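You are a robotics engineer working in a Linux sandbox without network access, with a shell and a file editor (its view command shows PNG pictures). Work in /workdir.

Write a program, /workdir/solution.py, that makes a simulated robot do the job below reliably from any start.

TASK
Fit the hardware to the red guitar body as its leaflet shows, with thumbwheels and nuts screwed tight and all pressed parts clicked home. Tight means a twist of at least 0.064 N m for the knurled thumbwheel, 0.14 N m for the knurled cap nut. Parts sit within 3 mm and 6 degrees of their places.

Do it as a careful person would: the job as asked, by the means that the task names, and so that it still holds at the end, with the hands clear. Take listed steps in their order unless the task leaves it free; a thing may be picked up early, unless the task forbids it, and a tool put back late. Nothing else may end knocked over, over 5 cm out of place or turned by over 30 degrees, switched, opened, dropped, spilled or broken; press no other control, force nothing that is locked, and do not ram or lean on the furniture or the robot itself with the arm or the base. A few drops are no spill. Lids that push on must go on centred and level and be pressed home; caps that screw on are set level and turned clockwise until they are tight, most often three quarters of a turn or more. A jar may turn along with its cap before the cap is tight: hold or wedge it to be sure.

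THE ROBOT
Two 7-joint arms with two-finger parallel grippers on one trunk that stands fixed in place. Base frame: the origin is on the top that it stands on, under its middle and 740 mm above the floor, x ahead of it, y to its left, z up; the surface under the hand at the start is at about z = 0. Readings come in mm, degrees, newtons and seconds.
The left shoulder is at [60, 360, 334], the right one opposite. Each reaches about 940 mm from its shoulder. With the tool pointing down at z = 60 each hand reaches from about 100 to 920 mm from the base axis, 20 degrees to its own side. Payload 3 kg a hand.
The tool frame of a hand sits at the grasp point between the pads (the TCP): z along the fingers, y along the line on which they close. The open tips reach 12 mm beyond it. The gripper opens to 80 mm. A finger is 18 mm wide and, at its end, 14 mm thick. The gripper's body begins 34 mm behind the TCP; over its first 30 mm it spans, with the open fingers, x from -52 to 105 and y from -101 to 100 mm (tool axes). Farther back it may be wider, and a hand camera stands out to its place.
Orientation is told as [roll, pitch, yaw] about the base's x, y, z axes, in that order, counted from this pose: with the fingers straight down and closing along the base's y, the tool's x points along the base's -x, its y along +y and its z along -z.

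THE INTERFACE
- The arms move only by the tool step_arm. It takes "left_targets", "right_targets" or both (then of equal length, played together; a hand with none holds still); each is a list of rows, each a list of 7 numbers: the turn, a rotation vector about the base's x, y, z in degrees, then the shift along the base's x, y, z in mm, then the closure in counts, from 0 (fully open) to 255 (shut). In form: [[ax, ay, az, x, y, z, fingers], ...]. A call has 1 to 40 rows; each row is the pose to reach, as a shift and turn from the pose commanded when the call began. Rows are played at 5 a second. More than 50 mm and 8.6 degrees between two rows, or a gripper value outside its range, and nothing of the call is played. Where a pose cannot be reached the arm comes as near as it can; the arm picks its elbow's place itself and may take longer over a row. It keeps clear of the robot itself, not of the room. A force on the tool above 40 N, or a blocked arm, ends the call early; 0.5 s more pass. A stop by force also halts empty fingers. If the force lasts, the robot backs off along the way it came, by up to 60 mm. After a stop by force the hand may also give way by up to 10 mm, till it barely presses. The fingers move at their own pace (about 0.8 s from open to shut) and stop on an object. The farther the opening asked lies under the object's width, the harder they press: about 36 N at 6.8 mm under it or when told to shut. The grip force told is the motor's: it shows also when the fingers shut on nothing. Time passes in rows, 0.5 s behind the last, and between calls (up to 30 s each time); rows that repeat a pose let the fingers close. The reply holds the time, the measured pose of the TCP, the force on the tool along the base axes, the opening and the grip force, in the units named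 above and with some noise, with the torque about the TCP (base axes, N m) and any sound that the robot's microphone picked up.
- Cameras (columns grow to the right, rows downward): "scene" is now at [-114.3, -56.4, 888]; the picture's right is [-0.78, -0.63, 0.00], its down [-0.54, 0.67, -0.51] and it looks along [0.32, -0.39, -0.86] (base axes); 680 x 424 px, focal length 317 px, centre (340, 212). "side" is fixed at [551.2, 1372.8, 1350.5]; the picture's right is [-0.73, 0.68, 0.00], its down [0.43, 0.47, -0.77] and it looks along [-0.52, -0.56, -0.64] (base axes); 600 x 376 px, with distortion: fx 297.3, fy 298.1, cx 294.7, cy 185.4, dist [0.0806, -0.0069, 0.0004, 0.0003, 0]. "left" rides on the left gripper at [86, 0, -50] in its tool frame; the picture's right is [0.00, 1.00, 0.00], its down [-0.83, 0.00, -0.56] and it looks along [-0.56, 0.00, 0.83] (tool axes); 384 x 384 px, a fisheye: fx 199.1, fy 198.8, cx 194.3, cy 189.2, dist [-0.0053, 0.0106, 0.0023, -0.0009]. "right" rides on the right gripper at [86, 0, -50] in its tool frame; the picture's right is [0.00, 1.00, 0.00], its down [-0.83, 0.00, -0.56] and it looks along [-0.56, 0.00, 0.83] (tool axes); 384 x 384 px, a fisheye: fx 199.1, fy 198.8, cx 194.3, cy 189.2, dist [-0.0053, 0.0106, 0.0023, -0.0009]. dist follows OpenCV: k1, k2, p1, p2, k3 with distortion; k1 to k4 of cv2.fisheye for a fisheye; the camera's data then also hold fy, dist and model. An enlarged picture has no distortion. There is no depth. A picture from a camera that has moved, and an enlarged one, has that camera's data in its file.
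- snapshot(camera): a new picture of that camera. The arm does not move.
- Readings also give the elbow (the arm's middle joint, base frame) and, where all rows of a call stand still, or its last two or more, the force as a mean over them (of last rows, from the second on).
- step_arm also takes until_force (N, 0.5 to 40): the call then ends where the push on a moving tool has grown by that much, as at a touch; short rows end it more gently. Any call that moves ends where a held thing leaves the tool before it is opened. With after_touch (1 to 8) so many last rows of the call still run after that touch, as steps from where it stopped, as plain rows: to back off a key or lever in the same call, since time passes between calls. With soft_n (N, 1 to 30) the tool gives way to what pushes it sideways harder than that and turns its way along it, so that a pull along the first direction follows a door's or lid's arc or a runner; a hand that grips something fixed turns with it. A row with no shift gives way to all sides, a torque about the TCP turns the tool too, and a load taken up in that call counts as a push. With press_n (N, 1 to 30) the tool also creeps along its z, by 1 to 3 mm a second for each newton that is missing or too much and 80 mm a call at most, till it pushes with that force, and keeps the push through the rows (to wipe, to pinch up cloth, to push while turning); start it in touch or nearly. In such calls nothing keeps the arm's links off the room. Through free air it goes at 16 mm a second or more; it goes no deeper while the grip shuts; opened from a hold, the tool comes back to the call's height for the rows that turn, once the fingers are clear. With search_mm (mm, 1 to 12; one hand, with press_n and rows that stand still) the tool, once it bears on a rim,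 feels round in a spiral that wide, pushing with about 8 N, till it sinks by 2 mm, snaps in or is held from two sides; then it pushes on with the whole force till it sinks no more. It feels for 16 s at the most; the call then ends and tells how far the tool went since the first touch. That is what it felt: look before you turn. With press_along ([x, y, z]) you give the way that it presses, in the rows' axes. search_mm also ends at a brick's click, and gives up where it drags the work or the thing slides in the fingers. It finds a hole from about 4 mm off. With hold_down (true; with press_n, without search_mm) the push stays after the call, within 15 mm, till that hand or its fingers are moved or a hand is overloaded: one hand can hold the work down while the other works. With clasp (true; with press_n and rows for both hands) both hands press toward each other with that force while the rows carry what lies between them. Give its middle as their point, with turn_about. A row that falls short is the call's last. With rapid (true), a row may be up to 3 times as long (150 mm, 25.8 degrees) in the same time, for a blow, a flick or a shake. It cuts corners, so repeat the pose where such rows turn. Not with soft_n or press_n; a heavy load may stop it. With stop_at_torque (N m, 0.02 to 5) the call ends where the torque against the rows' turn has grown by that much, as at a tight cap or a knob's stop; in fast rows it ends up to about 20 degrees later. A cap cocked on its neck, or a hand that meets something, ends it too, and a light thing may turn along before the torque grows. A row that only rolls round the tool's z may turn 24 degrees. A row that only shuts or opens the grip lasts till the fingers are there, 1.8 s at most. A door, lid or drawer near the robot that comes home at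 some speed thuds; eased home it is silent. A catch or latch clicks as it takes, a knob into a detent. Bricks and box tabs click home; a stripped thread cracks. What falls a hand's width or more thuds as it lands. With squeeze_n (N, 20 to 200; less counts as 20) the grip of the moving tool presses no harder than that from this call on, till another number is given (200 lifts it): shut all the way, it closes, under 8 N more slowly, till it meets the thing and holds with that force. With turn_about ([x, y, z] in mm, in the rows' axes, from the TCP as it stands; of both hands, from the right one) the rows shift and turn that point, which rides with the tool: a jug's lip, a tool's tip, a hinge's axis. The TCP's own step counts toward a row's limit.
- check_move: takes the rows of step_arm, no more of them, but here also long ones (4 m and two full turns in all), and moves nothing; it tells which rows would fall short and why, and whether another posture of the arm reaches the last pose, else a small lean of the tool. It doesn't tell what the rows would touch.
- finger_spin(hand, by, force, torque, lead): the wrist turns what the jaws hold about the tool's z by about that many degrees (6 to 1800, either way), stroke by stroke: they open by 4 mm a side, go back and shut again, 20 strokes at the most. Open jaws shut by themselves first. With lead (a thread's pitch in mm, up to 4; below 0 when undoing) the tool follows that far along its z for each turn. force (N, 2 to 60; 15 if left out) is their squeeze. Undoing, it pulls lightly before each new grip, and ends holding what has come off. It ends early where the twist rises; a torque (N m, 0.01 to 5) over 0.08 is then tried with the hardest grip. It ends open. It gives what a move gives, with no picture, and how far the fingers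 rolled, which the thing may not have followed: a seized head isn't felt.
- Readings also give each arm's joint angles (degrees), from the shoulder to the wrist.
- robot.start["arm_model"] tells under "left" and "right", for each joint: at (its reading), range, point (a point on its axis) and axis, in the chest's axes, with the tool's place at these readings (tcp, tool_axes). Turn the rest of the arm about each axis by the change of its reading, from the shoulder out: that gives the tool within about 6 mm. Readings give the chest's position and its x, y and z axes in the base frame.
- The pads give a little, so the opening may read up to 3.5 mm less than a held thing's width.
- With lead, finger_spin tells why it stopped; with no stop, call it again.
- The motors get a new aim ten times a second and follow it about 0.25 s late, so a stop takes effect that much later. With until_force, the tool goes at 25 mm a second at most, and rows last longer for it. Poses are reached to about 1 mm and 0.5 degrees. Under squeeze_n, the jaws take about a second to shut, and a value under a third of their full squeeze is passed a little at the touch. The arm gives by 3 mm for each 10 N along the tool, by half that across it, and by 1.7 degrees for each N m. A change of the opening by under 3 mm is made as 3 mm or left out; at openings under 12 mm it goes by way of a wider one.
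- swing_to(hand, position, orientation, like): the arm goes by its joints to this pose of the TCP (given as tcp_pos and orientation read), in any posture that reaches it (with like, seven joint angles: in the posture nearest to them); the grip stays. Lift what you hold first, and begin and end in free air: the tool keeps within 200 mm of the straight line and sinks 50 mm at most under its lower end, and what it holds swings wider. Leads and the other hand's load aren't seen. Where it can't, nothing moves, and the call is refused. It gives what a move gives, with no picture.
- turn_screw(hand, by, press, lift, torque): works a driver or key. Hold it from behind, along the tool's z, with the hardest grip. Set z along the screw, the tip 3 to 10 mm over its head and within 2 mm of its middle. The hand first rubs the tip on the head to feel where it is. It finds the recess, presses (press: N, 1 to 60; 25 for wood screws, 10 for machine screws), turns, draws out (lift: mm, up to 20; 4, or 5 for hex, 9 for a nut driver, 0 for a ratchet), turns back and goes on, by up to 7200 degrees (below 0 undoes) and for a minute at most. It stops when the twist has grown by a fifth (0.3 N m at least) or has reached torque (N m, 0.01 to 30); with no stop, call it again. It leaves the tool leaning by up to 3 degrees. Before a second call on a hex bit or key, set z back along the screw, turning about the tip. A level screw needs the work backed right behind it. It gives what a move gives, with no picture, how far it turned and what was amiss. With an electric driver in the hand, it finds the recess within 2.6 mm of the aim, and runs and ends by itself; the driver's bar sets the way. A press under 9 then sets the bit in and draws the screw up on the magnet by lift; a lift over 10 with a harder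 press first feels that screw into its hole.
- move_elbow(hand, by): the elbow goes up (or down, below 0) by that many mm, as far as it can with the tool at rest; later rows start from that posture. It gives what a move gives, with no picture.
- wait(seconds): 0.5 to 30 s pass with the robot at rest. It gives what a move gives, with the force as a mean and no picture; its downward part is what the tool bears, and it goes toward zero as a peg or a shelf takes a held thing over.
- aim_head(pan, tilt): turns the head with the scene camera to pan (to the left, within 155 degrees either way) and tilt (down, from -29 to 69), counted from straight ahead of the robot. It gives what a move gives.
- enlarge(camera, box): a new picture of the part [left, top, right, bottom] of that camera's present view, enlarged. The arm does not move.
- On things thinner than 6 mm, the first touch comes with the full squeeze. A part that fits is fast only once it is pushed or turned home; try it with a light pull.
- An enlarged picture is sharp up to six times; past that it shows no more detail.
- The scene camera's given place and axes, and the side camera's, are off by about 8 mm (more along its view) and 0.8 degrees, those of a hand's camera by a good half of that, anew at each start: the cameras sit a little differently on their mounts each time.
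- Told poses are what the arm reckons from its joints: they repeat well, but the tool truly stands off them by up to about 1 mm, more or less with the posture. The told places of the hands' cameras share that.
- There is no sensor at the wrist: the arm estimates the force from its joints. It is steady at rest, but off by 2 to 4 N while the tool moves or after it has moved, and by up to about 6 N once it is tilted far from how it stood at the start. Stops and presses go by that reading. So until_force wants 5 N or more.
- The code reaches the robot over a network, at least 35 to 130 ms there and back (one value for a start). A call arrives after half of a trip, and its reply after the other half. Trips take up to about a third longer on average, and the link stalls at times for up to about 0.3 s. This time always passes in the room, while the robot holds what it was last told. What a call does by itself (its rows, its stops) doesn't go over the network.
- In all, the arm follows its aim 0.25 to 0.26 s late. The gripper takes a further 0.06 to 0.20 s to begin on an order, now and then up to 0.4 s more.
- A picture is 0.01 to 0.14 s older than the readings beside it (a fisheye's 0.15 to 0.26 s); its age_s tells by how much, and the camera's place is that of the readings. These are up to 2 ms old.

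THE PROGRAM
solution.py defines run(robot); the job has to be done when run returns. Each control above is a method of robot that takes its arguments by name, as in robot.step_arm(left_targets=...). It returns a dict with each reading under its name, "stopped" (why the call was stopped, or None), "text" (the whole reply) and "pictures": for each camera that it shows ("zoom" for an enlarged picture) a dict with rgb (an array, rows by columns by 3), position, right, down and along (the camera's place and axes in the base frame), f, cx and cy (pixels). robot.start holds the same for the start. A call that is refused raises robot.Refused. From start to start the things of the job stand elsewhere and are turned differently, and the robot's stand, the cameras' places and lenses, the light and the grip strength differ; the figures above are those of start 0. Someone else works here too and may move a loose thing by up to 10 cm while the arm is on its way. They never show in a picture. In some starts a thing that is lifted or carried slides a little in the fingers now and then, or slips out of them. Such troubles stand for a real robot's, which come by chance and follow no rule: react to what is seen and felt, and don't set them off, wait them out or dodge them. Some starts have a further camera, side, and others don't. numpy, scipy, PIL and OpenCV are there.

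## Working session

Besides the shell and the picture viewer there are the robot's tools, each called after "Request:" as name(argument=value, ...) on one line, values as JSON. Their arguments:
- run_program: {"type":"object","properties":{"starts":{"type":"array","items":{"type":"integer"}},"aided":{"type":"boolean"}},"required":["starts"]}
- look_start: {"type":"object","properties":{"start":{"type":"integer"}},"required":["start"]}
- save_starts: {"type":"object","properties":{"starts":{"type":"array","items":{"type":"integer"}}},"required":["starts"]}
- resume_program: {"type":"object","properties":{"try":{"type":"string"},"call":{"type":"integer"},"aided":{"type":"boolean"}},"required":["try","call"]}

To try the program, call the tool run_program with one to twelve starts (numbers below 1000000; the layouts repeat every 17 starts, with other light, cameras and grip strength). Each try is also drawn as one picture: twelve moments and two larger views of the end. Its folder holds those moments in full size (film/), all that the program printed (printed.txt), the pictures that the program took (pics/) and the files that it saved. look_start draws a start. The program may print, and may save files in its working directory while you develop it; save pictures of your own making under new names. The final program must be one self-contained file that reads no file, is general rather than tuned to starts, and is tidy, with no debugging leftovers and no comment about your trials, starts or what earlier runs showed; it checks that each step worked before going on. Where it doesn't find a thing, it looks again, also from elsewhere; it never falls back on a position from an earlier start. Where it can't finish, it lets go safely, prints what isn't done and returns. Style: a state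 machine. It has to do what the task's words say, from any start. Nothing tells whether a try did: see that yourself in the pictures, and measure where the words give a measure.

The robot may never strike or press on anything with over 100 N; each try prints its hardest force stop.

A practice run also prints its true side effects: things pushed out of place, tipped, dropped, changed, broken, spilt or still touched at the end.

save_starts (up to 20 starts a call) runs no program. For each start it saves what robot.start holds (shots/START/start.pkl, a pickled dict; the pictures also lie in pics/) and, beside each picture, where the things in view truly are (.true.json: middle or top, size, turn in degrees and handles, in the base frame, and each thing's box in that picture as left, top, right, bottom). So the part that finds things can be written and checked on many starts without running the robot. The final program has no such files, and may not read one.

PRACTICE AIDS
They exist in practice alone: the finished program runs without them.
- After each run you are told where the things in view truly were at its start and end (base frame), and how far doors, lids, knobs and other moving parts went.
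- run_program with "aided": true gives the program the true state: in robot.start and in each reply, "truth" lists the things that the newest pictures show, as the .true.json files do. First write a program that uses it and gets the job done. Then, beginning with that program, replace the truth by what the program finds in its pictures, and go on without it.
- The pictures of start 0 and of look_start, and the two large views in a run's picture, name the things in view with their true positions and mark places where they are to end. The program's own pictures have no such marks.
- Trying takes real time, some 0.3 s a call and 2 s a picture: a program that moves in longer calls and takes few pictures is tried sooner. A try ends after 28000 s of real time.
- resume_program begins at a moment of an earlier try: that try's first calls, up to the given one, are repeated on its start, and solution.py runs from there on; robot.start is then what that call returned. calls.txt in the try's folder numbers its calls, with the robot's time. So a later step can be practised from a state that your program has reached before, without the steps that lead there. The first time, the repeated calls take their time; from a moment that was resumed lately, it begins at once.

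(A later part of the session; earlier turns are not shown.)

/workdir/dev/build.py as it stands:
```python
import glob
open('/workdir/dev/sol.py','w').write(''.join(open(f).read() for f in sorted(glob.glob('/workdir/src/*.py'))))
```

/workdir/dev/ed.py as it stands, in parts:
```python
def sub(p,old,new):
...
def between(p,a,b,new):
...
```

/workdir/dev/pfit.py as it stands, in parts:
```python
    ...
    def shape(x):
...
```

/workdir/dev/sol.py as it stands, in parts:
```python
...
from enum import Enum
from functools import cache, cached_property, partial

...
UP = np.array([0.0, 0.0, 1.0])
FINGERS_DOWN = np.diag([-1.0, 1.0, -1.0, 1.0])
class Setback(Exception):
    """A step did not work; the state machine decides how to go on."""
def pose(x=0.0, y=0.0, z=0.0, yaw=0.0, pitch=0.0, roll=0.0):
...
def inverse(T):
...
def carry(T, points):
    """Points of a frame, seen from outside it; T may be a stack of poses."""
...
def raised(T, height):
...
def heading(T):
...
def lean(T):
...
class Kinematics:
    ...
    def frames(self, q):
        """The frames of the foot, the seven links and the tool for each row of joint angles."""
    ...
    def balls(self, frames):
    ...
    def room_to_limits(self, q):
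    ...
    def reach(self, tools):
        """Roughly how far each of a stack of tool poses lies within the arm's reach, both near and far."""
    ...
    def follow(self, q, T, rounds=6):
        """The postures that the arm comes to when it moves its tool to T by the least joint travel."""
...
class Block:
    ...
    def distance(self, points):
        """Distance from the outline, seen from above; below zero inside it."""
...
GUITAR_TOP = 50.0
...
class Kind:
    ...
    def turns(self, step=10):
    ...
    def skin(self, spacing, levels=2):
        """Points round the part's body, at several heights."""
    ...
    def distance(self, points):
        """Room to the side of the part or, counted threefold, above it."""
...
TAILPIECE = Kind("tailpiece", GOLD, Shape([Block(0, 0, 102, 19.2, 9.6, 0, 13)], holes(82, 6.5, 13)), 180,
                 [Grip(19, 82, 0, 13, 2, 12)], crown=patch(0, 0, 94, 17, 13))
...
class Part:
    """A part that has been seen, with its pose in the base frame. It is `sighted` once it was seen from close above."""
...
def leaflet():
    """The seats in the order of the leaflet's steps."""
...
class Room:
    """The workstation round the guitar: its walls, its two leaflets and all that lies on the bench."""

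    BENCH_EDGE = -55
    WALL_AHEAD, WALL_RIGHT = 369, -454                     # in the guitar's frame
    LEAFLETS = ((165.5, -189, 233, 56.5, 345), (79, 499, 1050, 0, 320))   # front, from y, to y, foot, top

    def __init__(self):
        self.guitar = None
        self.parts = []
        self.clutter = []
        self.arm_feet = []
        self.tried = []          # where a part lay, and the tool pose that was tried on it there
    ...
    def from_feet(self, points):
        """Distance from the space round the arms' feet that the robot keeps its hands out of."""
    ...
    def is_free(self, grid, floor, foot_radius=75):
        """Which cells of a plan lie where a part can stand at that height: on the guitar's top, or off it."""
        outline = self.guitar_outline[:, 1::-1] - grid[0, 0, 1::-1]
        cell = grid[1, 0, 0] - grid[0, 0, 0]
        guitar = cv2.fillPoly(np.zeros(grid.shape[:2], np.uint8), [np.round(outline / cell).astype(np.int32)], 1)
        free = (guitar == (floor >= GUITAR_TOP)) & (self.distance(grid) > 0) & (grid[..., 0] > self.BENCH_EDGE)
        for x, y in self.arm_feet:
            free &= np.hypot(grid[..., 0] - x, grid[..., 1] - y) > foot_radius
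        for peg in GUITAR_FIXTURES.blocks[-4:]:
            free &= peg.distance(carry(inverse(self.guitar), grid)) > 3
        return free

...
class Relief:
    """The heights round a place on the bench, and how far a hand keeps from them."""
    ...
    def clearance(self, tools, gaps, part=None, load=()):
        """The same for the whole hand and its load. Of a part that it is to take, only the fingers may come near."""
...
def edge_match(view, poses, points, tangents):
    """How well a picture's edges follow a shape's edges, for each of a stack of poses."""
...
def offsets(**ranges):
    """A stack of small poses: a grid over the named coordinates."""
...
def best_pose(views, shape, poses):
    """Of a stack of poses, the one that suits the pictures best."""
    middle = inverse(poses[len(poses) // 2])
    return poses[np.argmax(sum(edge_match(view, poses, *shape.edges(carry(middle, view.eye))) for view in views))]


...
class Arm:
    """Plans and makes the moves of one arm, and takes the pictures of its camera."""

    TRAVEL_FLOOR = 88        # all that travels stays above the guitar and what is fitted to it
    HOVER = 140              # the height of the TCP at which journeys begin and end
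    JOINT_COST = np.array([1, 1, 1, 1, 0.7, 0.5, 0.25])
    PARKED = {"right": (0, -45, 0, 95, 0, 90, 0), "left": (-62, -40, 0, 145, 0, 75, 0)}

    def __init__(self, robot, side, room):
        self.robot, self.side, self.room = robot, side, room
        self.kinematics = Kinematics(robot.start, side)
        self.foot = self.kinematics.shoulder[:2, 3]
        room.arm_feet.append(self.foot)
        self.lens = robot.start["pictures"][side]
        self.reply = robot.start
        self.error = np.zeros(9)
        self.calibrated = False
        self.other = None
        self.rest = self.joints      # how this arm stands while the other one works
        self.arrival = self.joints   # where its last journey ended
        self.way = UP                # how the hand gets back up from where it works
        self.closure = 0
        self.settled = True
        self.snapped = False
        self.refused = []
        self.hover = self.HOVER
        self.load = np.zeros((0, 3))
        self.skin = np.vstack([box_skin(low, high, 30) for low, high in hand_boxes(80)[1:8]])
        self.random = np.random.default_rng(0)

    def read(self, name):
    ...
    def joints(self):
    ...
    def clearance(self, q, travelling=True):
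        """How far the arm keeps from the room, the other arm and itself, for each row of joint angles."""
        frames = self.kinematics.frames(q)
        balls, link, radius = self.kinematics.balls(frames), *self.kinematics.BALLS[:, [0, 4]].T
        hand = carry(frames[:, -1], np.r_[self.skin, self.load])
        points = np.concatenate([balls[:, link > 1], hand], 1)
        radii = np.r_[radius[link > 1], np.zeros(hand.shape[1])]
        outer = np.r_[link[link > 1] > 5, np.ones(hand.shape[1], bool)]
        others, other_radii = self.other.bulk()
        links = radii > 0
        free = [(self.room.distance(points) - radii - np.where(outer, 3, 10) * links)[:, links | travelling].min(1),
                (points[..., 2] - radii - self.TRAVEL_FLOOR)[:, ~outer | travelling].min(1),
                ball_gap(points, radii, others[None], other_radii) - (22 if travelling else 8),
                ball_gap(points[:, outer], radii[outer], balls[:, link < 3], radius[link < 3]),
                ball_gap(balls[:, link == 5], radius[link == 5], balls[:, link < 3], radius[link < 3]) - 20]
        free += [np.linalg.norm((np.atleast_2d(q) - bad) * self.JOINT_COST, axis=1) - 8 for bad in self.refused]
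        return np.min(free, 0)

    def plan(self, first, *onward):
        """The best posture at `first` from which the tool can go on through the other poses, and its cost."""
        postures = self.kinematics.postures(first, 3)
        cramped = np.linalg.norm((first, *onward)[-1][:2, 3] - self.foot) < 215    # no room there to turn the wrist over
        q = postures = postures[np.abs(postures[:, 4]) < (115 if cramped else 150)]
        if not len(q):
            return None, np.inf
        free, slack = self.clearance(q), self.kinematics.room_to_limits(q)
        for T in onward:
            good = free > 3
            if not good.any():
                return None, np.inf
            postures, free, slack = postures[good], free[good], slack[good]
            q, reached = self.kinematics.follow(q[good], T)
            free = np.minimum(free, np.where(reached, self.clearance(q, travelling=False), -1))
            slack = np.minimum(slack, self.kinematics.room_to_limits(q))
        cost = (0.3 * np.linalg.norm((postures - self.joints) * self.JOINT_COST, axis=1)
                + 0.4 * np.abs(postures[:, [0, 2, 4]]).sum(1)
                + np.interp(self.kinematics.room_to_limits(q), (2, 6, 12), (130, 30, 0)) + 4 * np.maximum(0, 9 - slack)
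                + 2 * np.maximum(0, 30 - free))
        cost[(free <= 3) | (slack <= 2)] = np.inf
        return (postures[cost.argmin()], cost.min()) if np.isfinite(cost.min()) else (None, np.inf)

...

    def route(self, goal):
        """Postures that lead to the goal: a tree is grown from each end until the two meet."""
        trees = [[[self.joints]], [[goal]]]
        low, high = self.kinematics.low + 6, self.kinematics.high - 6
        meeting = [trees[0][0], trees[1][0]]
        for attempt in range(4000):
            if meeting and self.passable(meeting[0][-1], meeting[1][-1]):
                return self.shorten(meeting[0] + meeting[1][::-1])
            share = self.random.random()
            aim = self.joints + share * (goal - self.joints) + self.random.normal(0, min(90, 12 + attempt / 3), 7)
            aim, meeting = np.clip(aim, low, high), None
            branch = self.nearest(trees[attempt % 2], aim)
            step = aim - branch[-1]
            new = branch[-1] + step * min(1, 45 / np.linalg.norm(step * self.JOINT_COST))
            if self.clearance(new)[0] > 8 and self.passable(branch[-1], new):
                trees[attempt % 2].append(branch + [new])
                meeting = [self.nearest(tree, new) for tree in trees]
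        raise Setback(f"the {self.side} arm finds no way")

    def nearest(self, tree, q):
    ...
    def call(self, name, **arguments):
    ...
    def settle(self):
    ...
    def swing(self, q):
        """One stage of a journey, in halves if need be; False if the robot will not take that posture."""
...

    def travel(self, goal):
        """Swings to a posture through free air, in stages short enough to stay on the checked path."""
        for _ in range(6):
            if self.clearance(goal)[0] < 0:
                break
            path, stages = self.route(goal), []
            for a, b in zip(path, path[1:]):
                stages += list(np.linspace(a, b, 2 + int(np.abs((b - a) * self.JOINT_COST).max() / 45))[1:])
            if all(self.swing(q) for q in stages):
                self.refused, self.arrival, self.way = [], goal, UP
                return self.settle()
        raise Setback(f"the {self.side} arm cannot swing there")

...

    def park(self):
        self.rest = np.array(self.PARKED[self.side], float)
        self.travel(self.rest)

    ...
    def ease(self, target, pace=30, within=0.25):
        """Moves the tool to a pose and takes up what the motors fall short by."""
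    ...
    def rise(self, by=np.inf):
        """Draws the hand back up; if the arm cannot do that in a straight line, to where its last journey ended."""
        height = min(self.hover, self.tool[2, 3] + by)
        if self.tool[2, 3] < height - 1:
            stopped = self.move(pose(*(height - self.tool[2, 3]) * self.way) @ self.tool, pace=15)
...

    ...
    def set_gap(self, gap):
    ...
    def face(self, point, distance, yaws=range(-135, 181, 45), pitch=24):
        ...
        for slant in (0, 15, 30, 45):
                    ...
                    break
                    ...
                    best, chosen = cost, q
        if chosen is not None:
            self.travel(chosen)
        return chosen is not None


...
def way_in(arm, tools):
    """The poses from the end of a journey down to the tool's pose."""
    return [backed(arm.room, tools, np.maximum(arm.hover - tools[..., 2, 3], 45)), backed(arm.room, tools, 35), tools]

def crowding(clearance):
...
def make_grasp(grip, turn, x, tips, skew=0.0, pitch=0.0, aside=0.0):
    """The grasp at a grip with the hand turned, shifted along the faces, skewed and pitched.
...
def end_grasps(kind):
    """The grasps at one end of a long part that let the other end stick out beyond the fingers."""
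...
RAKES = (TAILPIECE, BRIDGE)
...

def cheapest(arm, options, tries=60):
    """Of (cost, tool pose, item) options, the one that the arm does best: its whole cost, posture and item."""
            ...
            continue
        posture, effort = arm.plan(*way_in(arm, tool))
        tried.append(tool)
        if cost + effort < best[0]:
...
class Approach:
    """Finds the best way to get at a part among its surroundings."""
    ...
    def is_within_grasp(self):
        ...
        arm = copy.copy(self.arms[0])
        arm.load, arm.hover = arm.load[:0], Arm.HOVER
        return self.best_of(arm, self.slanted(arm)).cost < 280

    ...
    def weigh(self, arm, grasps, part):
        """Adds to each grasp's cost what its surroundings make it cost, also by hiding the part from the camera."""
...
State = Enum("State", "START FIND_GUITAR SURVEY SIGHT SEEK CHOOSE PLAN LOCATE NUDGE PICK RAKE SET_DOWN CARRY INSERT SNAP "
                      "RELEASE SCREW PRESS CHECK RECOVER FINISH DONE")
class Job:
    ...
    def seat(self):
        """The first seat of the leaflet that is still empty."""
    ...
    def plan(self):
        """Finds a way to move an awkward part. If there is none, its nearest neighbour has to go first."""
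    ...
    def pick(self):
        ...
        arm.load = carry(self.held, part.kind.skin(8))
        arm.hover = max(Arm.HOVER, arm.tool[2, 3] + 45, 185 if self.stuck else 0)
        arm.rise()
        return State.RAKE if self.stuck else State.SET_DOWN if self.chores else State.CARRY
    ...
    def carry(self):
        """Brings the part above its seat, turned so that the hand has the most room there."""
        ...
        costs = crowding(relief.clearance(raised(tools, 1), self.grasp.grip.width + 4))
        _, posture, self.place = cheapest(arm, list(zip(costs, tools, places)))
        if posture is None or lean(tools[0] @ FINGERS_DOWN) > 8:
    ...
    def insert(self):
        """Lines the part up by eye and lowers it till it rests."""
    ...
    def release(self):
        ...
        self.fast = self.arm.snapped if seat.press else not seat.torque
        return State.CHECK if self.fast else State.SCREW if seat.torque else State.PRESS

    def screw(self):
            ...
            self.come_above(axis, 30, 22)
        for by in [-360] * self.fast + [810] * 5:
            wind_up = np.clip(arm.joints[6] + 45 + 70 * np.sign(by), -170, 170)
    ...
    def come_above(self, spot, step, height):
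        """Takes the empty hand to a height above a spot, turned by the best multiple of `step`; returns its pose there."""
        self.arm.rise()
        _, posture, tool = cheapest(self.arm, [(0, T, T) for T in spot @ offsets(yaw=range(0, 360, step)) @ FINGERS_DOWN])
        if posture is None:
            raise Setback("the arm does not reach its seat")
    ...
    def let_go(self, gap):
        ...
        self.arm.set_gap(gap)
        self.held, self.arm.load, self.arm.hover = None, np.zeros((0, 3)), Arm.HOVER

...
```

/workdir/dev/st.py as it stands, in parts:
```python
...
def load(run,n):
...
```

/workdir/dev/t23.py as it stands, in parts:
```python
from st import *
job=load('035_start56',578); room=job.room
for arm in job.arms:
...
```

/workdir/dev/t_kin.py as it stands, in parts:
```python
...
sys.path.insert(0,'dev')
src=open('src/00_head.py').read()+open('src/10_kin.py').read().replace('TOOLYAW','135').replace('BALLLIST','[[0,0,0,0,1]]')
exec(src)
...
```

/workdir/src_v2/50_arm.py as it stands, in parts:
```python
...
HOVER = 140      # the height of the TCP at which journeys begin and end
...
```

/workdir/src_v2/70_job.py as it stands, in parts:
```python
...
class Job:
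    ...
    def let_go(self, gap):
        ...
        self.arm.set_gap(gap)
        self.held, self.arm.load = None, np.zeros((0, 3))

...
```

```bash
cd /workdir; cat > dev/t25.py <<'E'
from st import *
job=load('035_start55',340); arm=job.left; room=job.room
print(room.guitar[:3,3],heading(room.guitar))
a=np.array([26,12,13,109,-12,49,-76.]); b=np.array([-8.0, -11.6, 8.3, 127.8, 3.0, 55.0, -54.3])
for s in np.linspace(0,1,11):
    q=a+s*(b-a); fr=arm.kinematics.frames(q); h=carry(fr[0,-1],arm.skin); d=room.distance(h); bl=arm.kinematics.balls(fr)[0]; db=room.distance(bl)-arm.kinematics.BALLS[:,4]
    print(q.round(),fr[0,-1,:3,3].round(),arm.clearance(q).round(1),h[d.argmin()].round(),d.min().round(1),db[7:].min().round())
for q in ([59.5, 37.8, 19.2, 89.9, -31.9, 44.2, -83.0],[58.8, 37.1, 19.4, 90.6, -30.0, 43.5, -90.2],[56.8, 36.7, 21.2, 91.4, -29.6, 42.8, -96.8]):
    q=np.array(q); fr=arm.kinematics.frames(q); print(arm.clearance(q),fr[0,-1,:3].round(2))
    h=carry(fr[0,-1],arm.skin); print(h[:,2].min(), room.from_feet(h).min())
E
python3 dev/t25.py; ls runs/035_start55/ | grep -v "^o0\|^s0"; ls runs/035_start55/film
```

```text
[ 329.99 -447.17   50.  ] 0.0902733145948409
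[ 26.  12.  13. 109. -12.  49. -76.] [573. -26. 314.] [39.2] [659. -61. 376.] 39.2 76.0
[ 23.  10.  13. 111. -10.  50. -74.] [586.  14. 322.] [21.4] [677. -10. 383.] 21.4 84.0
[ 19.   7.  12. 113.  -9.  50. -72.] [597.  54. 329.] [8.2] [690.  42. 389.] 8.2 82.0
[ 16.   5.  12. 115.  -7.  51. -69.] [604.  94. 336.] [-0.4] [699.  94. 395.] -0.4 73.0
[ 12.   3.  11. 117.  -6.  51. -67.] [608. 134. 343.] [-4.5] [703. 146. 401.] -4.5 68.0
[  9.   0.  11. 118.  -4.  52. -65.] [610. 173. 349.] [-6.] [704. 158. 406.] -6.0 65.0
[  6.  -2.  10. 120.  -3.  53. -63.] [608. 211. 354.] [-6.] [704. 208. 411.] -6.0 66.0
[  2.  -5.  10. 122.  -1.  53. -61.] [604. 248. 359.] [-1.8] [700. 258. 416.] -1.8 69.0
[ -1.  -7.   9. 124.   0.  54. -59.] [597. 284. 364.] [6.5] [691. 306. 419.] 6.5 75.0
[ -5.  -9.   9. 126.   2.  54. -56.] [588. 319. 368.] [18.7] [679. 353. 423.] 18.7 84.0
[ -8. -12.   8. 128.   3.  55. -54.] [577. 352. 372.] [34.6] [663. 398. 425.] 34.6 95.0
[33.91] [[   0.97    0.02    0.23  267.85]
 [   0.06   -0.98   -0.18 -351.26]
 [   0.23    0.18   -0.96  194.95]]
171.39056849090645 35.562107926468855
[36.92] [[   0.97   -0.08    0.21  269.88]
 [  -0.04   -0.98   -0.18 -349.35]
 [   0.22    0.17   -0.96  199.08]]
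176.19378113024197 37.97465571946191
[43.37] [[   0.96   -0.18    0.19  271.61]
 [  -0.14   -0.97   -0.2  -347.51]
 [   0.22    0.16   -0.96  202.49]]
180.01510511538973 40.134064390081534
calls.txt
film
film.png
log.txt
pics
printed.txt
solution.py
tap.txt
00_0s.png
01_48s.png
02_96s.png
03_157s.png
04_244s.png
05_385s.png
06_601s.png
07_793s.png
08_981s.png
09_1147s.png
10_1429s.png
11_1819s.png
```

```bash
cd /workdir; cat > dev/t26.py <<'E'
from st import *
for run,n in (('035_start53',147),('035_start53',245),('035_start53',881),('035_start58',181),('035_start58',304),('035_start58',147)):
    job=load(run,n); room=job.room; arm=job.right
    for p in room.loose:
        if p.kind in RAKES:
            ap=Approach(job.arms,room,p,job.random)
            gs=ap.weigh(arm,end_grasps(p.kind),p)
            print(run,n,p.kind.name,p.pose[:2,3].round(),round(heading(p.pose)),'in chores' if p in job.chores else '')
            if p.kind is TAILPIECE:
              for g in gs:
                T=p.pose@g.tool
                print('    ',round(180-lean(g.tool)),'cost %.0f'%g.cost,'clear %.1f'%ap.relief.clearance(T[None],np.array([g.gap]),p)[0],'reach %.0f %.0f'%tuple(arm.kinematics.reach(np.array([T,way_in(arm,T)[0]]))),arm.plan(*way_in(arm,T)))
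E
python3 dev/t26.py 2>&1 | cut -c1-170
```

```text
035_start53 147 tailpiece [289. 287.] 150 in chores
     52 cost 7616141 clear -350.3 reach 19 55 (None, inf)
     52 cost 56182 clear -24.6 reach 89 109 (array([10.95, 61.95, 57.6 , 95.4 ,  4.11, 49.36, 79.  ]), np.float64(66.63394418186425))
     48 cost 6571665 clear -324.9 reach 26 61 (None, inf)
     48 cost 38122 clear -19.2 reach 93 106 (array([11.79, 60.31, 57.04, 96.01,  0.92, 48.36, 82.  ]), np.float64(65.05498937801786))
     44 cost 5417438 clear -294.5 reach 33 66 (None, inf)
     44 cost 38142 clear -19.2 reach 97 103 (array([15.05, 55.97, 53.22, 96.51,  2.86, 47.61, 82.  ]), np.float64(64.11371921941216))
     38 cost 3727213 clear -243.2 reach 43 73 (None, inf)
     38 cost 6902 clear -4.7 reach 101 101 (array([18.35, 52.21, 49.97, 97.11,  0.87, 46.63, 85.  ]), np.float64(62.15733577714448))
035_start53 147 bridge [ 114. -472.] 60 in chores
035_start53 245 tailpiece [289. 287.] -60 in chores
     52 cost 39938 clear -19.8 reach 94 83 (array([  2.58,  59.  ,  63.05, 119.34,   4.53,   9.61,  97.  ]), np.float64(67.86836537313286))
     52 cost 489711 clear -44.7 reach -71 -36 (None, inf)
     48 cost 31210 clear -16.8 reach 95 81 (array([  4.81,  55.58,  60.77, 118.87,   0.81,  10.86, 103.  ]), np.float64(65.2478282858931))
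     48 cost 352266 clear -37.9 reach -60 -26 (None, inf)
     44 cost 26500 clear -15.0 reach 96 79 (array([  7.98,  51.42,  57.9 , 118.22,   0.91,  12.49, 106.  ]), np.float64(64.01309878347324))
     44 cost 233260 clear -30.0 reach -48 -16 (None, inf)
     38 cost 6902 clear -4.7 reach 98 80 (array([ 14.02,  45.22,  52.39, 116.96,   2.72,  15.55, 109.  ]), np.float64(62.75717544546473))
     38 cost 130462 clear -27.0 reach -30 1 (None, inf)
035_start53 245 bridge [ 114. -472.] 60 in chores
035_start53 881 tailpiece [576. 197.] 60 in chores
     52 cost 2616145 clear 2.3 reach -206 -197 (None, inf)
     52 cost 131332 clear -40.8 reach 90 79 (None, inf)
     48 cost 2256012 clear 5.0 reach -191 -183 (None, inf)
     48 cost 108164 clear -36.5 reach 93 78 (None, inf)
     44 cost 1915761 clear 5.0 reach -176 -169 (None, inf)
     44 cost 74288 clear -29.2 reach 95 78 (None, inf)
     38 cost 1448824 clear 5.0 reach -152 -147 (None, inf)
     38 cost 62407 clear -26.2 reach 99 81 (None, inf)
035_start53 881 bridge [ 114. -472.] 60 
035_start58 181 tailpiece [ 110. -682.] 90 in chores
     52 cost 464674 clear -54.5 reach -18 -61 (None, inf)
     52 cost 335679 clear -68.8 reach 82 71 (None, inf)
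     48 cost 328077 clear -26.1 reach -16 -64 (None, inf)
     48 cost 274669 clear -61.7 reach 80 66 (None, inf)
     44 cost 287998 clear 5.0 reach -14 -66 (None, inf)
     44 cost 212931 clear -53.6 reach 77 61 (None, inf)
     38 cost 298633 clear 5.0 reach -10 -68 (None, inf)
     38 cost 125580 clear -39.7 reach 73 55 (None, inf)
035_start58 181 bridge [ 197. -422.] 68 in chores
035_start58 304 tailpiece [ 110. -682.] 90 in chores
     52 cost 464636 clear -54.5 reach -18 -61 (None, inf)
     52 cost 335667 clear -68.8 reach 82 71 (None, inf)
     48 cost 328056 clear -26.1 reach -16 -64 (None, inf)
     48 cost 274658 clear -61.7 reach 80 66 (None, inf)
     44 cost 287995 clear 5.0 reach -14 -66 (None, inf)
     44 cost 212922 clear -53.6 reach 77 61 (None, inf)
     38 cost 298627 clear 5.0 reach -10 -68 (None, inf)
     38 cost 125573 clear -39.7 reach 73 55 (None, inf)
035_start58 304 bridge [ 197. -422.] 68 in chores
035_start58 147 tailpiece [ 126. -620.] 107 in chores
     52 cost 5785956 clear -298.2 reach -34 -59 (None, inf)
     52 cost 2581 clear -0.6 reach 68 57 (None, inf)
     48 cost 4857384 clear -269.8 reach -32 -67 (None, inf)
     48 cost 28 clear 5.0 reach 66 52 (None, inf)
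     44 cost 3907476 clear -237.5 reach -29 -73 (None, inf)
     44 cost 48 clear 5.0 reach 63 47 (None, inf)
     38 cost 2523390 clear -182.3 reach -25 -78 (None, inf)
     38 cost 78 clear 5.0 reach 59 41 (None, inf)
035_start58 147 bridge [ 197. -422.] 68 in chores
```

```bash
cd /workdir; cp -r src src_v3; cat dev/ed.py
cat > /tmp/e1.py <<'E'
import sys; sys.path.insert(0,'/workdir/dev')
from ed import *
sub('40_view.py','''    middle = inverse(poses[len(poses) // 2])
    return poses[np.argmax(sum(edge_match(view, poses, *shape.edges(carry(middle, view.eye))) for view in views))]
''','''    middle, matches = inverse(poses[len(poses) // 2]), 0
    for view in views:
        edges = shape.edges(carry(middle, view.eye))
        matches += np.concatenate([edge_match(view, poses[k:k + 200], *edges) for k in range(0, len(poses), 200)])
    return poses[np.argmax(matches)]
''')
sub('00_head.py','cached_property, partial','cached_property')
f='50_arm.py'
sub(f,'''    HOVER = 140              # the height of the TCP at which journeys begin and end
''','')
sub(f,'''        self.refused = []
        self.hover = self.HOVER
''','''        self.refused = []            # postures that the robot would not take
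''')
sub(f,'''        free += [np.linalg.norm((np.atleast_2d(q) - bad) * self.JOINT_COST, axis=1) - 8 for bad in self.refused]
        return np.min(free, 0)
''','''        return np.min(free, 0)

    def from_refused(self, q):
        return np.min([np.linalg.norm((q - bad) * self.JOINT_COST, axis=-1) for bad in self.refused], 0, initial=99)

    def hover(self, tools):
        """The height of the TCP at which a journey begins or ends with the tool turned like this."""
        return self.TRAVEL_FLOOR + 16 - (tools[..., 2, :3] @ np.r_[self.skin, self.load].T).min(-1)
''')
between(f,'    def plan(self, first, *onward):','    def route(self, goal):','''    def plan(self, first, *onward, rolling=False):
        """The best posture at `first` from which the tool can go on through the other poses, and its cost.

        With the upper arm upright and the elbow turned aside the arm is unsteady. Rolling the wrist to and fro makes
        any turned elbow drift there, unless the wrist is bent over backward.
        """
        postures = self.kinematics.postures(first, 2)
        cramped = np.linalg.norm((first, *onward)[-1][:2, 3] - self.foot) < 215    # no room to bend the wrist over
        q = postures = postures[(np.abs(postures[:, 4]) < (115 if cramped else 160)) & (self.from_refused(postures) > 8)]
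        if not len(q):
            return None, np.inf
        free, slack = self.clearance(q), self.kinematics.room_to_limits(q)
        for T in onward:
            good = free > 3
            if not good.any():
                return None, np.inf
            postures, free, slack = postures[good], free[good], slack[good]
            q, reached = self.kinematics.follow(q[good], T)
            free = np.minimum(free, np.where(reached, self.clearance(q, travelling=False), -1))
            slack = np.minimum(slack, self.kinematics.room_to_limits(q))
        upright = np.where(rolling & (np.abs(q[:, 4]) < 110), 4, np.exp(-(q[:, 1] / 12) ** 2))
        cost = (0.3 * np.linalg.norm((postures - self.joints) * self.JOINT_COST, axis=1)
                + 0.4 * np.abs(postures[:, [0, 2, 4]]).sum(1) + 2 * np.maximum(0, 16 - free)
                + np.interp(self.kinematics.room_to_limits(q), (2, 6, 12), (130, 30, 0)) + 4 * np.maximum(0, 9 - slack)
                + 100 * upright * np.sin(np.radians(q[:, 2])) ** 2 + 0.3 * rolling * np.abs(q[:, 6] - self.WOUND_UP))
        cost[(free <= 3) | (slack <= 2)] = np.inf
        return (postures[cost.argmin()], cost.min()) if np.isfinite(cost.min()) else (None, np.inf)

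    def passable(self, a, b):
        """Whether the joints can go straight from a to b; ends that lie close to something may be left."""
        length = np.abs((b - a) * self.JOINT_COST).max()
        share = np.linspace(0, 1, 3 + int(length / 2))
        path = a + share[:, None] * (b - a)
        return all((free >= np.minimum(free[0] + share * length / 4, free[-1] + (1 - share) * length / 4).clip(max=9) - 1).all()
                   for free in (self.clearance(path), self.from_refused(path) + 0 * share))

''')
sub(f,'''        """Postures that lead to the goal: a tree is grown from each end until the two meet."""''','''        """Postures that lead to the goal, or None: a tree is grown from each end until the two meet."""''')
sub(f,'''                meeting = [self.nearest(tree, new) for tree in trees]
        raise Setback(f"the {self.side} arm finds no way")
''','''                meeting = [self.nearest(tree, new) for tree in trees]
        return None
''')
between(f,'    def travel(self, goal):','    def park(self):','''    def journey(self, goal):
        """Swings to a posture through free air, in stages short enough to stay on the checked path; False if it cannot."""
        for _ in range(6):
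            path, stages = self.from_refused(goal) > 4 and self.route(goal), []
            if not path:
                break
            for a, b in zip(path, path[1:]):
                stages += list(np.linspace(a, b, 2 + int(np.abs((b - a) * self.JOINT_COST).max() / 45))[1:])
            if all(self.swing(q) for q in stages):
                self.arrival, self.way = goal, UP
                self.settle()
                return True
        return False

    def travel(self, goal):
        if not self.journey(goal):
            raise Setback(f"the {self.side} arm cannot swing there")

    def go(self, T):
        """Travels to a tool pose; False if the arm cannot."""
        posture, _ = self.plan(T)
        return posture is not None and self.journey(posture)

''')
sub(f,'''        height = min(self.hover, self.tool[2, 3] + by)''','''        height = min(self.hover(self.tool), self.tool[2, 3] + by)''')
sub(f,'''        if chosen is not None:
            self.travel(chosen)
        return chosen is not None
''','''        return chosen is not None and self.journey(chosen)
''')
sub(f,'''    JOINT_COST =''','''    STROKE = 96              # how far the wrist rolls at a time to turn a screw
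    WOUND_UP = -93           # the last joint's angle at the start of such a stroke
    JOINT_COST =''')
f='60_grasp.py'
sub(f,'np.maximum(arm.hover - tools[..., 2, 3], 45)','np.maximum(arm.hover(tools) - tools[..., 2, 3], 42)')
sub(f,'''def cheapest(arm, options, tries=60):''','''def cheapest(arm, options, tries=60, rolling=False):''')
sub(f,'''arm.plan(*way_in(arm, tool))
        tried''','''arm.plan(*way_in(arm, tool), rolling=rolling)
        tried''')
sub(f,'''        arm.load, arm.hover = arm.load[:0], Arm.HOVER
''','''        arm.load = arm.load[:0]
''')
f='70_job.py'
sub(f,'''        arm.hover = max(Arm.HOVER, arm.tool[2, 3] + 45, 185 if self.stuck else 0)
''','')
sub(f,'''self.held, self.arm.load, self.arm.hover = None, np.zeros((0, 3)), Arm.HOVER''','''self.held, self.arm.load = None, np.zeros((0, 3))''')
sub(f,'''cheapest(arm, list(zip(costs, tools, places)))''','''cheapest(arm, list(zip(costs, tools, places)), rolling=seat.torque > 0)''')
sub(f,'''for T in spot @ offsets(yaw=range(0, 360, step)) @ FINGERS_DOWN])''','''for T in tools], rolling=self.seat.torque > 0)''')
sub(f,'''        self.arm.rise()
        _, posture, tool = cheapest''','''        self.arm.rise()
        tools = spot @ offsets(yaw=range(0, 360, step)) @ FINGERS_DOWN
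        _, posture, tool = cheapest''')
between(f,'        for by in [-360] * self.fast','        return State.CHECK','''        for way in [-1] * 4 * self.fast + [1] * 36:
            wind_up = np.clip(arm.joints[6] - Arm.WOUND_UP - Arm.STROKE * (way < 0), -170, 170)
            arm.ease(axis @ pose(yaw=heading(arm.tool @ FINGERS_DOWN) + wind_up) @ FINGERS_DOWN, pace=8, within=0.7)
            stopped = arm.call("finger_spin", hand=arm.side, by=way * Arm.STROKE, force=30, lead=0.8 * way,
                               torque=seat.torque * (1 if way > 0 else 2))
            if arm.read("finger_gap") < grip.width + 6:
                arm.set_gap(grip.width + 8)
            self.fast = way > 0 and "twist" in (stopped or "")
            if self.fast:
                break
''')
sub('30_room.py','''    BENCH_EDGE = -55
    WALL_AHEAD, WALL_RIGHT = 369, -454                     # in the guitar's frame''','''    BENCH_EDGE, WALL_AHEAD, WALL_RIGHT = -435, 369, -454   # in the guitar's frame''')
sub('30_room.py','''        free = (guitar == (floor >= GUITAR_TOP)) & (self.distance(grid) > 0) & (grid[..., 0] > self.BENCH_EDGE)
''','''        local = carry(inverse(self.guitar), grid)
        free = (guitar == (floor >= GUITAR_TOP)) & (self.distance(grid) > 0) & (local[..., 0] > self.BENCH_EDGE)
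''')
sub('30_room.py','''peg.distance(carry(inverse(self.guitar), grid)) > 3''','''peg.distance(local) > 3''')
E
python3 /tmp/e1.py; python3 dev/build.py; grep -n "hover\|HOVER" dev/sol.py
```

```text
def sub(p,old,new):
    p='/workdir/src/'+p if '/' not in p else p
    s=open(p).read(); assert s.count(old)==1,(p,old,s.count(old)); open(p,'w').write(s.replace(old,new))
def between(p,a,b,new):
    p='/workdir/src/'+p if '/' not in p else p
    s=open(p).read(); i=s.index(a); j=s.index(b,i) if b else len(s); open(p,'w').write(s[:i]+new+s[j:])
1057:    def hover(self, tools):
1219:        height = min(self.hover(self.tool), self.tool[2, 3] + by)
1325:    return [backed(arm.room, tools, np.maximum(arm.hover(tools) - tools[..., 2, 3], 42)), backed(arm.room, tools, 35), tools]
1477:        hover, near, _ = way_in(arm, tools)
1483:        cost = crowding(clearance) + crowding(np.minimum(arm.kinematics.reach(tools), arm.kinematics.reach(hover)) + 3)
```

```bash
cd /workdir; cat > dev/t24.py <<'E'
from st import *
job=load('035_start56',578); room=job.room; room.clutter=[]; arm=job.right
for gx,gy in ((380,-497),(330,-447),(380,-397),(380,-297),(380,-147),(380,-97)):
  room.guitar=pose(gx,gy,50); room.parts=[]
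  print('== guitar',gx,gy)
  for seat in leaflet():
    grip=seat.kind.grips[0]; out=''
    for turn in (0,180)[:1+(seat.kind.symmetry==360)]:
        g=make_grasp(grip,turn,0,grip.tips); held=inverse(g.tool); arm.load=carry(held,seat.kind.skin(8))
        places = seat.pose @ offsets(yaw=seat.kind.turns(15))
        tools = room.guitar @ raised(places, seat.catch) @ g.tool
        relief = Relief(room, (room.guitar @ seat.pose)[:3, 3], None)
        costs = crowding(relief.clearance(raised(tools, 1), grip.width + 4))
        c,q,T=cheapest(arm, list(zip(costs, tools, tools)),rolling=seat.torque>0)
        if q is not None:
            for W in way_in(arm,T)[1:]: qf=arm.kinematics.follow(q[None] if W is not T else qf,W)[0]
        out+=' | '+('NONE' if q is None else 'c%d %s -> %s'%(c,q.round().astype(int),qf[0].round().astype(int)))
    r=np.linalg.norm(tools[0][:2,3]-arm.foot)
    if r<340 or 'NONE' in out or c>200: print('%-13s r%d'%(seat.kind.name,r),re.sub(' +',' ',out))
    room.parts.append(Part(seat.kind,room.guitar@seat.pose,fitted=True))
E
time python3 dev/t24.py
```

```text
== guitar 380 -497
thumbwheel    r335  | c78 [-34 -8 1 168 1 20 -93] -> [-34 4 1 167 -1 9 -92]
battery       r248  | c196 [ 57 10 -80 153 -157 -27 -133] -> [ 22 17 -49 156 -132 -17 -162] | c196 [ 57 10 -80 153 -157 -27 47] -> [ 22 17 -49 156 -132 -17 18]
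black pickup  r347  | c2210 [-23 -8 -1 166 0 23 -23] -> [-23 7 -1 164 0 9 -23]
gold pickup   r323  | c94 [ -9 -12 1 170 0 22 -9] -> [-10 4 1 169 0 7 -8]
pickguard     r254  | c351 [ 40 11 -65 152 -156 -25 41] -> [ 18 17 -46 155 -137 -18 19] | c352 [ 40 11 -65 152 -156 -25 -139] -> [ 18 17 -46 155 -137 -18 -161]
pickup ring   r339  | c167 [-17 -7 -3 167 -1 20 -19] -> [-17 4 -3 166 1 10 -21]
pickup ring   r320  | c191 [ -8 -9 -5 169 -2 20 -191] -> [ -8 3 -4 168 2 9 -194]
control panel r305  | c167 [-103 -47 79 167 69 51 -87] -> [-121 -39 102 164 82 39 -96]
knob          r317  | c145 [ 68 48 -94 164 72 51 13] -> [ 56 44 -79 162 82 43 7]
knob          r292  | c155 [ 4 13 -49 145 -159 -28 -3] -> [ -9 20 -38 146 -146 -22 -18]
knob          r270  | c159 [ 20 11 -60 149 -158 -27 1] -> [ 2 18 -45 151 -141 -21 -18]
== guitar 330 -447
tailpiece     r322  | c109 [-33 -10 -1 170 0 20 -33] -> [-33 4 -1 169 0 7 -34]
thumbwheel    r333  | c78 [-23 -8 0 168 0 20 -83] -> [-23 4 0 167 0 9 -83]
thumbwheel    r267  | c159 [ 21 12 -56 148 -157 -27 -69] -> [ 3 17 -42 151 -143 -20 -89]
bridge        r299  | c161 [ 12 14 -44 143 -160 -28 -49] -> [ 2 20 -36 144 -149 -23 -61]
cap nut       r289  | c175 [ 10 12 -54 145 -159 -29 -77] -> [ -2 18 -45 147 -146 -24 -91]
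battery       r191  | NONE | NONE
black pickup  r283  | c2333 [ 36 12 -60 147 -158 -29 -43] -> [ 14 21 -42 149 -138 -21 -66]
gold pickup   r269  | c180 [ 48 12 -54 145 -160 -30 -23] -> [ 29 18 -39 151 -142 -19 -44]
pickguard     r194  | NONE | NONE
pickup ring   r277  | c283 [ -63 12 56 148 157 -27 -167] -> [ -47 19 43 149 142 -21 -149]
pickup ring   r270  | c274 [ 48 12 -59 149 -157 -27 -31] -> [ 30 18 -44 151 -141 -20 -50]
output jack   r323  | c113 [-45 -13 -1 170 0 23 -15] -> [-45 4 -1 169 0 7 -15]
control panel r234  | c196 [ 42 10 -87 153 -158 -28 -65] -> [ -1 15 -53 159 -135 -17 -96]
knob          r275  | c151 [ 1 12 -58 148 -158 -27 -1] -> [ -16 18 -44 150 -142 -21 -19]
knob          r247  | c163 [ 13 11 -65 151 -156 -26 -13] -> [ -6 16 -49 155 -140 -18 -33]
knob          r222  | c186 [ 36 10 -81 155 -155 -25 -23] -> [ 6 13 -56 161 -137 -16 -46]
knob          r201  | NONE
== guitar 380 -397
thumbwheel    r294  | c162 [ 24 13 -46 144 -159 -28 -85] -> [ 12 20 -37 145 -147 -22 -99]
bridge        r329  | c78 [-11 -9 -4 169 -2 20 -13] -> [-10 3 -4 168 1 10 -15]
cap nut       r306  | c182 [ 16 14 -46 142 -160 -30 -77] -> [ 7 20 -39 143 -150 -25 -88]
battery       r245  | c201 [-65 10 83 154 157 -27 -51] -> [-27 17 49 157 132 -17 -22] | c212 [ 85 10 -82 154 -157 -27 73] -> [ 45 17 -49 157 -132 -17 41]
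black pickup  r321  | c2261 [ -7 -13 1 170 1 22 -7] -> [ -8 4 1 169 -1 7 -6]
gold pickup   r323  | c92 [ 9 -12 0 170 0 22 9] -> [ 9 4 0 168 0 7 9]
pickguard     r244  | c371 [ 72 11 -74 154 -155 -25 63] -> [ 44 16 -50 157 -134 -18 38] | c365 [-60 11 74 154 155 -25 -55] -> [-31 16 50 157 134 -18 -30]
pickup ring   r320  | c219 [ -3 -10 1 171 0 20 -3] -> [ -4 2 1 169 0 8 -3]
pickup ring   r327  | c184 [ 13 -9 0 169 0 20 13] -> [ 13 3 0 168 0 9 13]
output jack   r330  | c83 [-33 -12 0 169 0 23 -3] -> [-33 5 0 167 0 8 -3]
control panel r249  | c187 [ 41 10 -70 149 -159 -29 -47] -> [ 12 16 -48 155 -138 -18 -76]
knob          r278  | c156 [ 14 12 -56 148 -158 -27 -1] -> [ -2 19 -43 149 -143 -21 -19]
knob          r258  | c163 [ 23 12 -59 149 -157 -27 -11] -> [ 7 16 -46 153 -142 -19 -29]
knob          r242  | c176 [ 40 11 -69 152 -156 -26 -5] -> [ 19 15 -51 156 -139 -18 -25]
knob          r232  | c190 [ 56 10 -77 154 -156 -25 3] -> [ 30 14 -54 159 -138 -17 -19]
== guitar 380 -297
tailpiece     r320  | c105 [ -5 -10 1 170 0 20 -5] -> [ -5 4 0 169 0 7 -5]
thumbwheel    r283  | c168 [ -42 13 53 147 157 -27 -105] -> [-28 19 41 148 143 -21 -89]
bridge        r320  | c118 [ 2 -10 1 170 1 20 3] -> [ 2 2 1 169 0 9 4]
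cap nut       r280  | c190 [ 47 12 -58 147 -159 -28 -75] -> [ 33 18 -47 149 -145 -23 -91]
battery       r279  | c167 [-24 -43 75 172 67 46 77] -> [-50 -28 104 168 81 28 66] | c167 [ -24 -43 75 172 67 46 -103] -> [ -50 -28 104 168 81 28 -114]
black pickup  r325  | c2242 [ 11 -12 0 170 0 22 11] -> [ 11 5 0 168 0 7 11]
pickguard     r274  | c360 [ -33 17 70 150 145 -28 -205] -> [ -12 21 51 152 131 -22 -188] | c339 [-20 12 54 148 158 -26 -39] -> [ -3 19 41 150 142 -20 -20]
pickup ring   r330  | c179 [ 15 -9 0 169 0 20 15] -> [ 15 3 0 168 0 9 15]
output jack   r288  | c180 [ 37 12 -59 145 -159 -30 5] -> [ 16 21 -42 147 -139 -22 -17]
control panel r227  | c216 [ 77 10 -85 153 -158 -28 -27] -> [ 39 14 -53 160 -136 -16 -56]
knob          r235  | c185 [ 50 11 -73 153 -156 -26 -15] -> [ 26 14 -53 158 -138 -17 -37]
knob          r228  | c197 [ 66 10 -82 155 -155 -25 7] -> [ 38 14 -56 160 -136 -17 -15]
knob          r228  | c198 [-68 10 82 155 156 -25 -9] -> [-39 14 56 160 137 -17 13]
knob          r234  | c187 [-53 10 75 154 156 -25 -1] -> [-28 14 54 158 138 -17 21]
== guitar 380 -147
thumbwheel    r329  | c87 [ 31 -8 0 169 0 20 -89] -> [ 31 4 0 168 0 9 -89]
cap nut       r304  | c183 [ -18 14 48 142 159 -30 -103] -> [ -9 20 40 143 149 -25 -91]
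black pickup  r384  | c2200 [ 27 -3 7 159 1 24 33] -> [ 27 10 6 158 -5 12 37]
pickguard     r368  | c234 [ 37 -3 12 162 2 21 -45] -> [ 37 8 10 161 -7 11 -39] | c293 [-30 -18 88 159 41 27 107] -> [-65 -18 125 157 51 19 100]
output jack   r286  | c170 [-39 -41 72 171 63 44 3] -> [-68 -22 103 168 73 22 -6]
control panel r271  | c177 [-30 10 69 149 160 -29 57] -> [ -3 19 47 151 137 -20 83]
knob          r244  | c174 [-36 11 65 151 157 -26 19] -> [-16 15 49 156 141 -18 40]
knob          r261  | c161 [-20 12 56 148 158 -27 11] -> [ -5 17 44 152 143 -19 28]
knob          r281  | c155 [-11 12 53 147 159 -27 1] -> [ 4 19 41 148 144 -21 18]
knob          r305  | c129 [-20 -36 79 168 64 40 59] -> [-41 -26 102 165 72 27 53]
== guitar 380 -97
cap nut       r328  | c103 [ 30 -11 2 169 1 22 -89] -> [ 29 0 3 169 0 12 -88]
black pickup  r414  | c2214 [ -6 1 45 154 -2 25 41] -> [ 0 16 33 151 -31 17 62]
pickguard     r407  | c235 [ 50 2 3 155 0 23 -39] -> [ 50 12 2 154 -2 14 -38] | c278 [ -27 12 74 154 -28 26 -199] -> [ -4 21 48 151 -46 21 -186]
output jack   r302  | c137 [-34 -39 75 169 62 43 -3] -> [-63 -24 106 165 72 24 -11]
control panel r301  | c130 [-17 -40 75 169 63 44 -1] -> [-43 -26 104 166 74 26 -9]
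knob          r267  | c158 [-15 13 54 147 158 -28 13] -> [ -1 17 42 151 144 -20 29]
knob          r289  | c153 [-19 -38 77 170 66 41 55] -> [-40 -25 99 168 74 26 48]
knob          r313  | c120 [-21 -35 81 166 63 39 -59] -> [-41 -26 103 164 71 27 -65]
real	0m30.978s
user	0m30.772s
sys	0m0.332s
```

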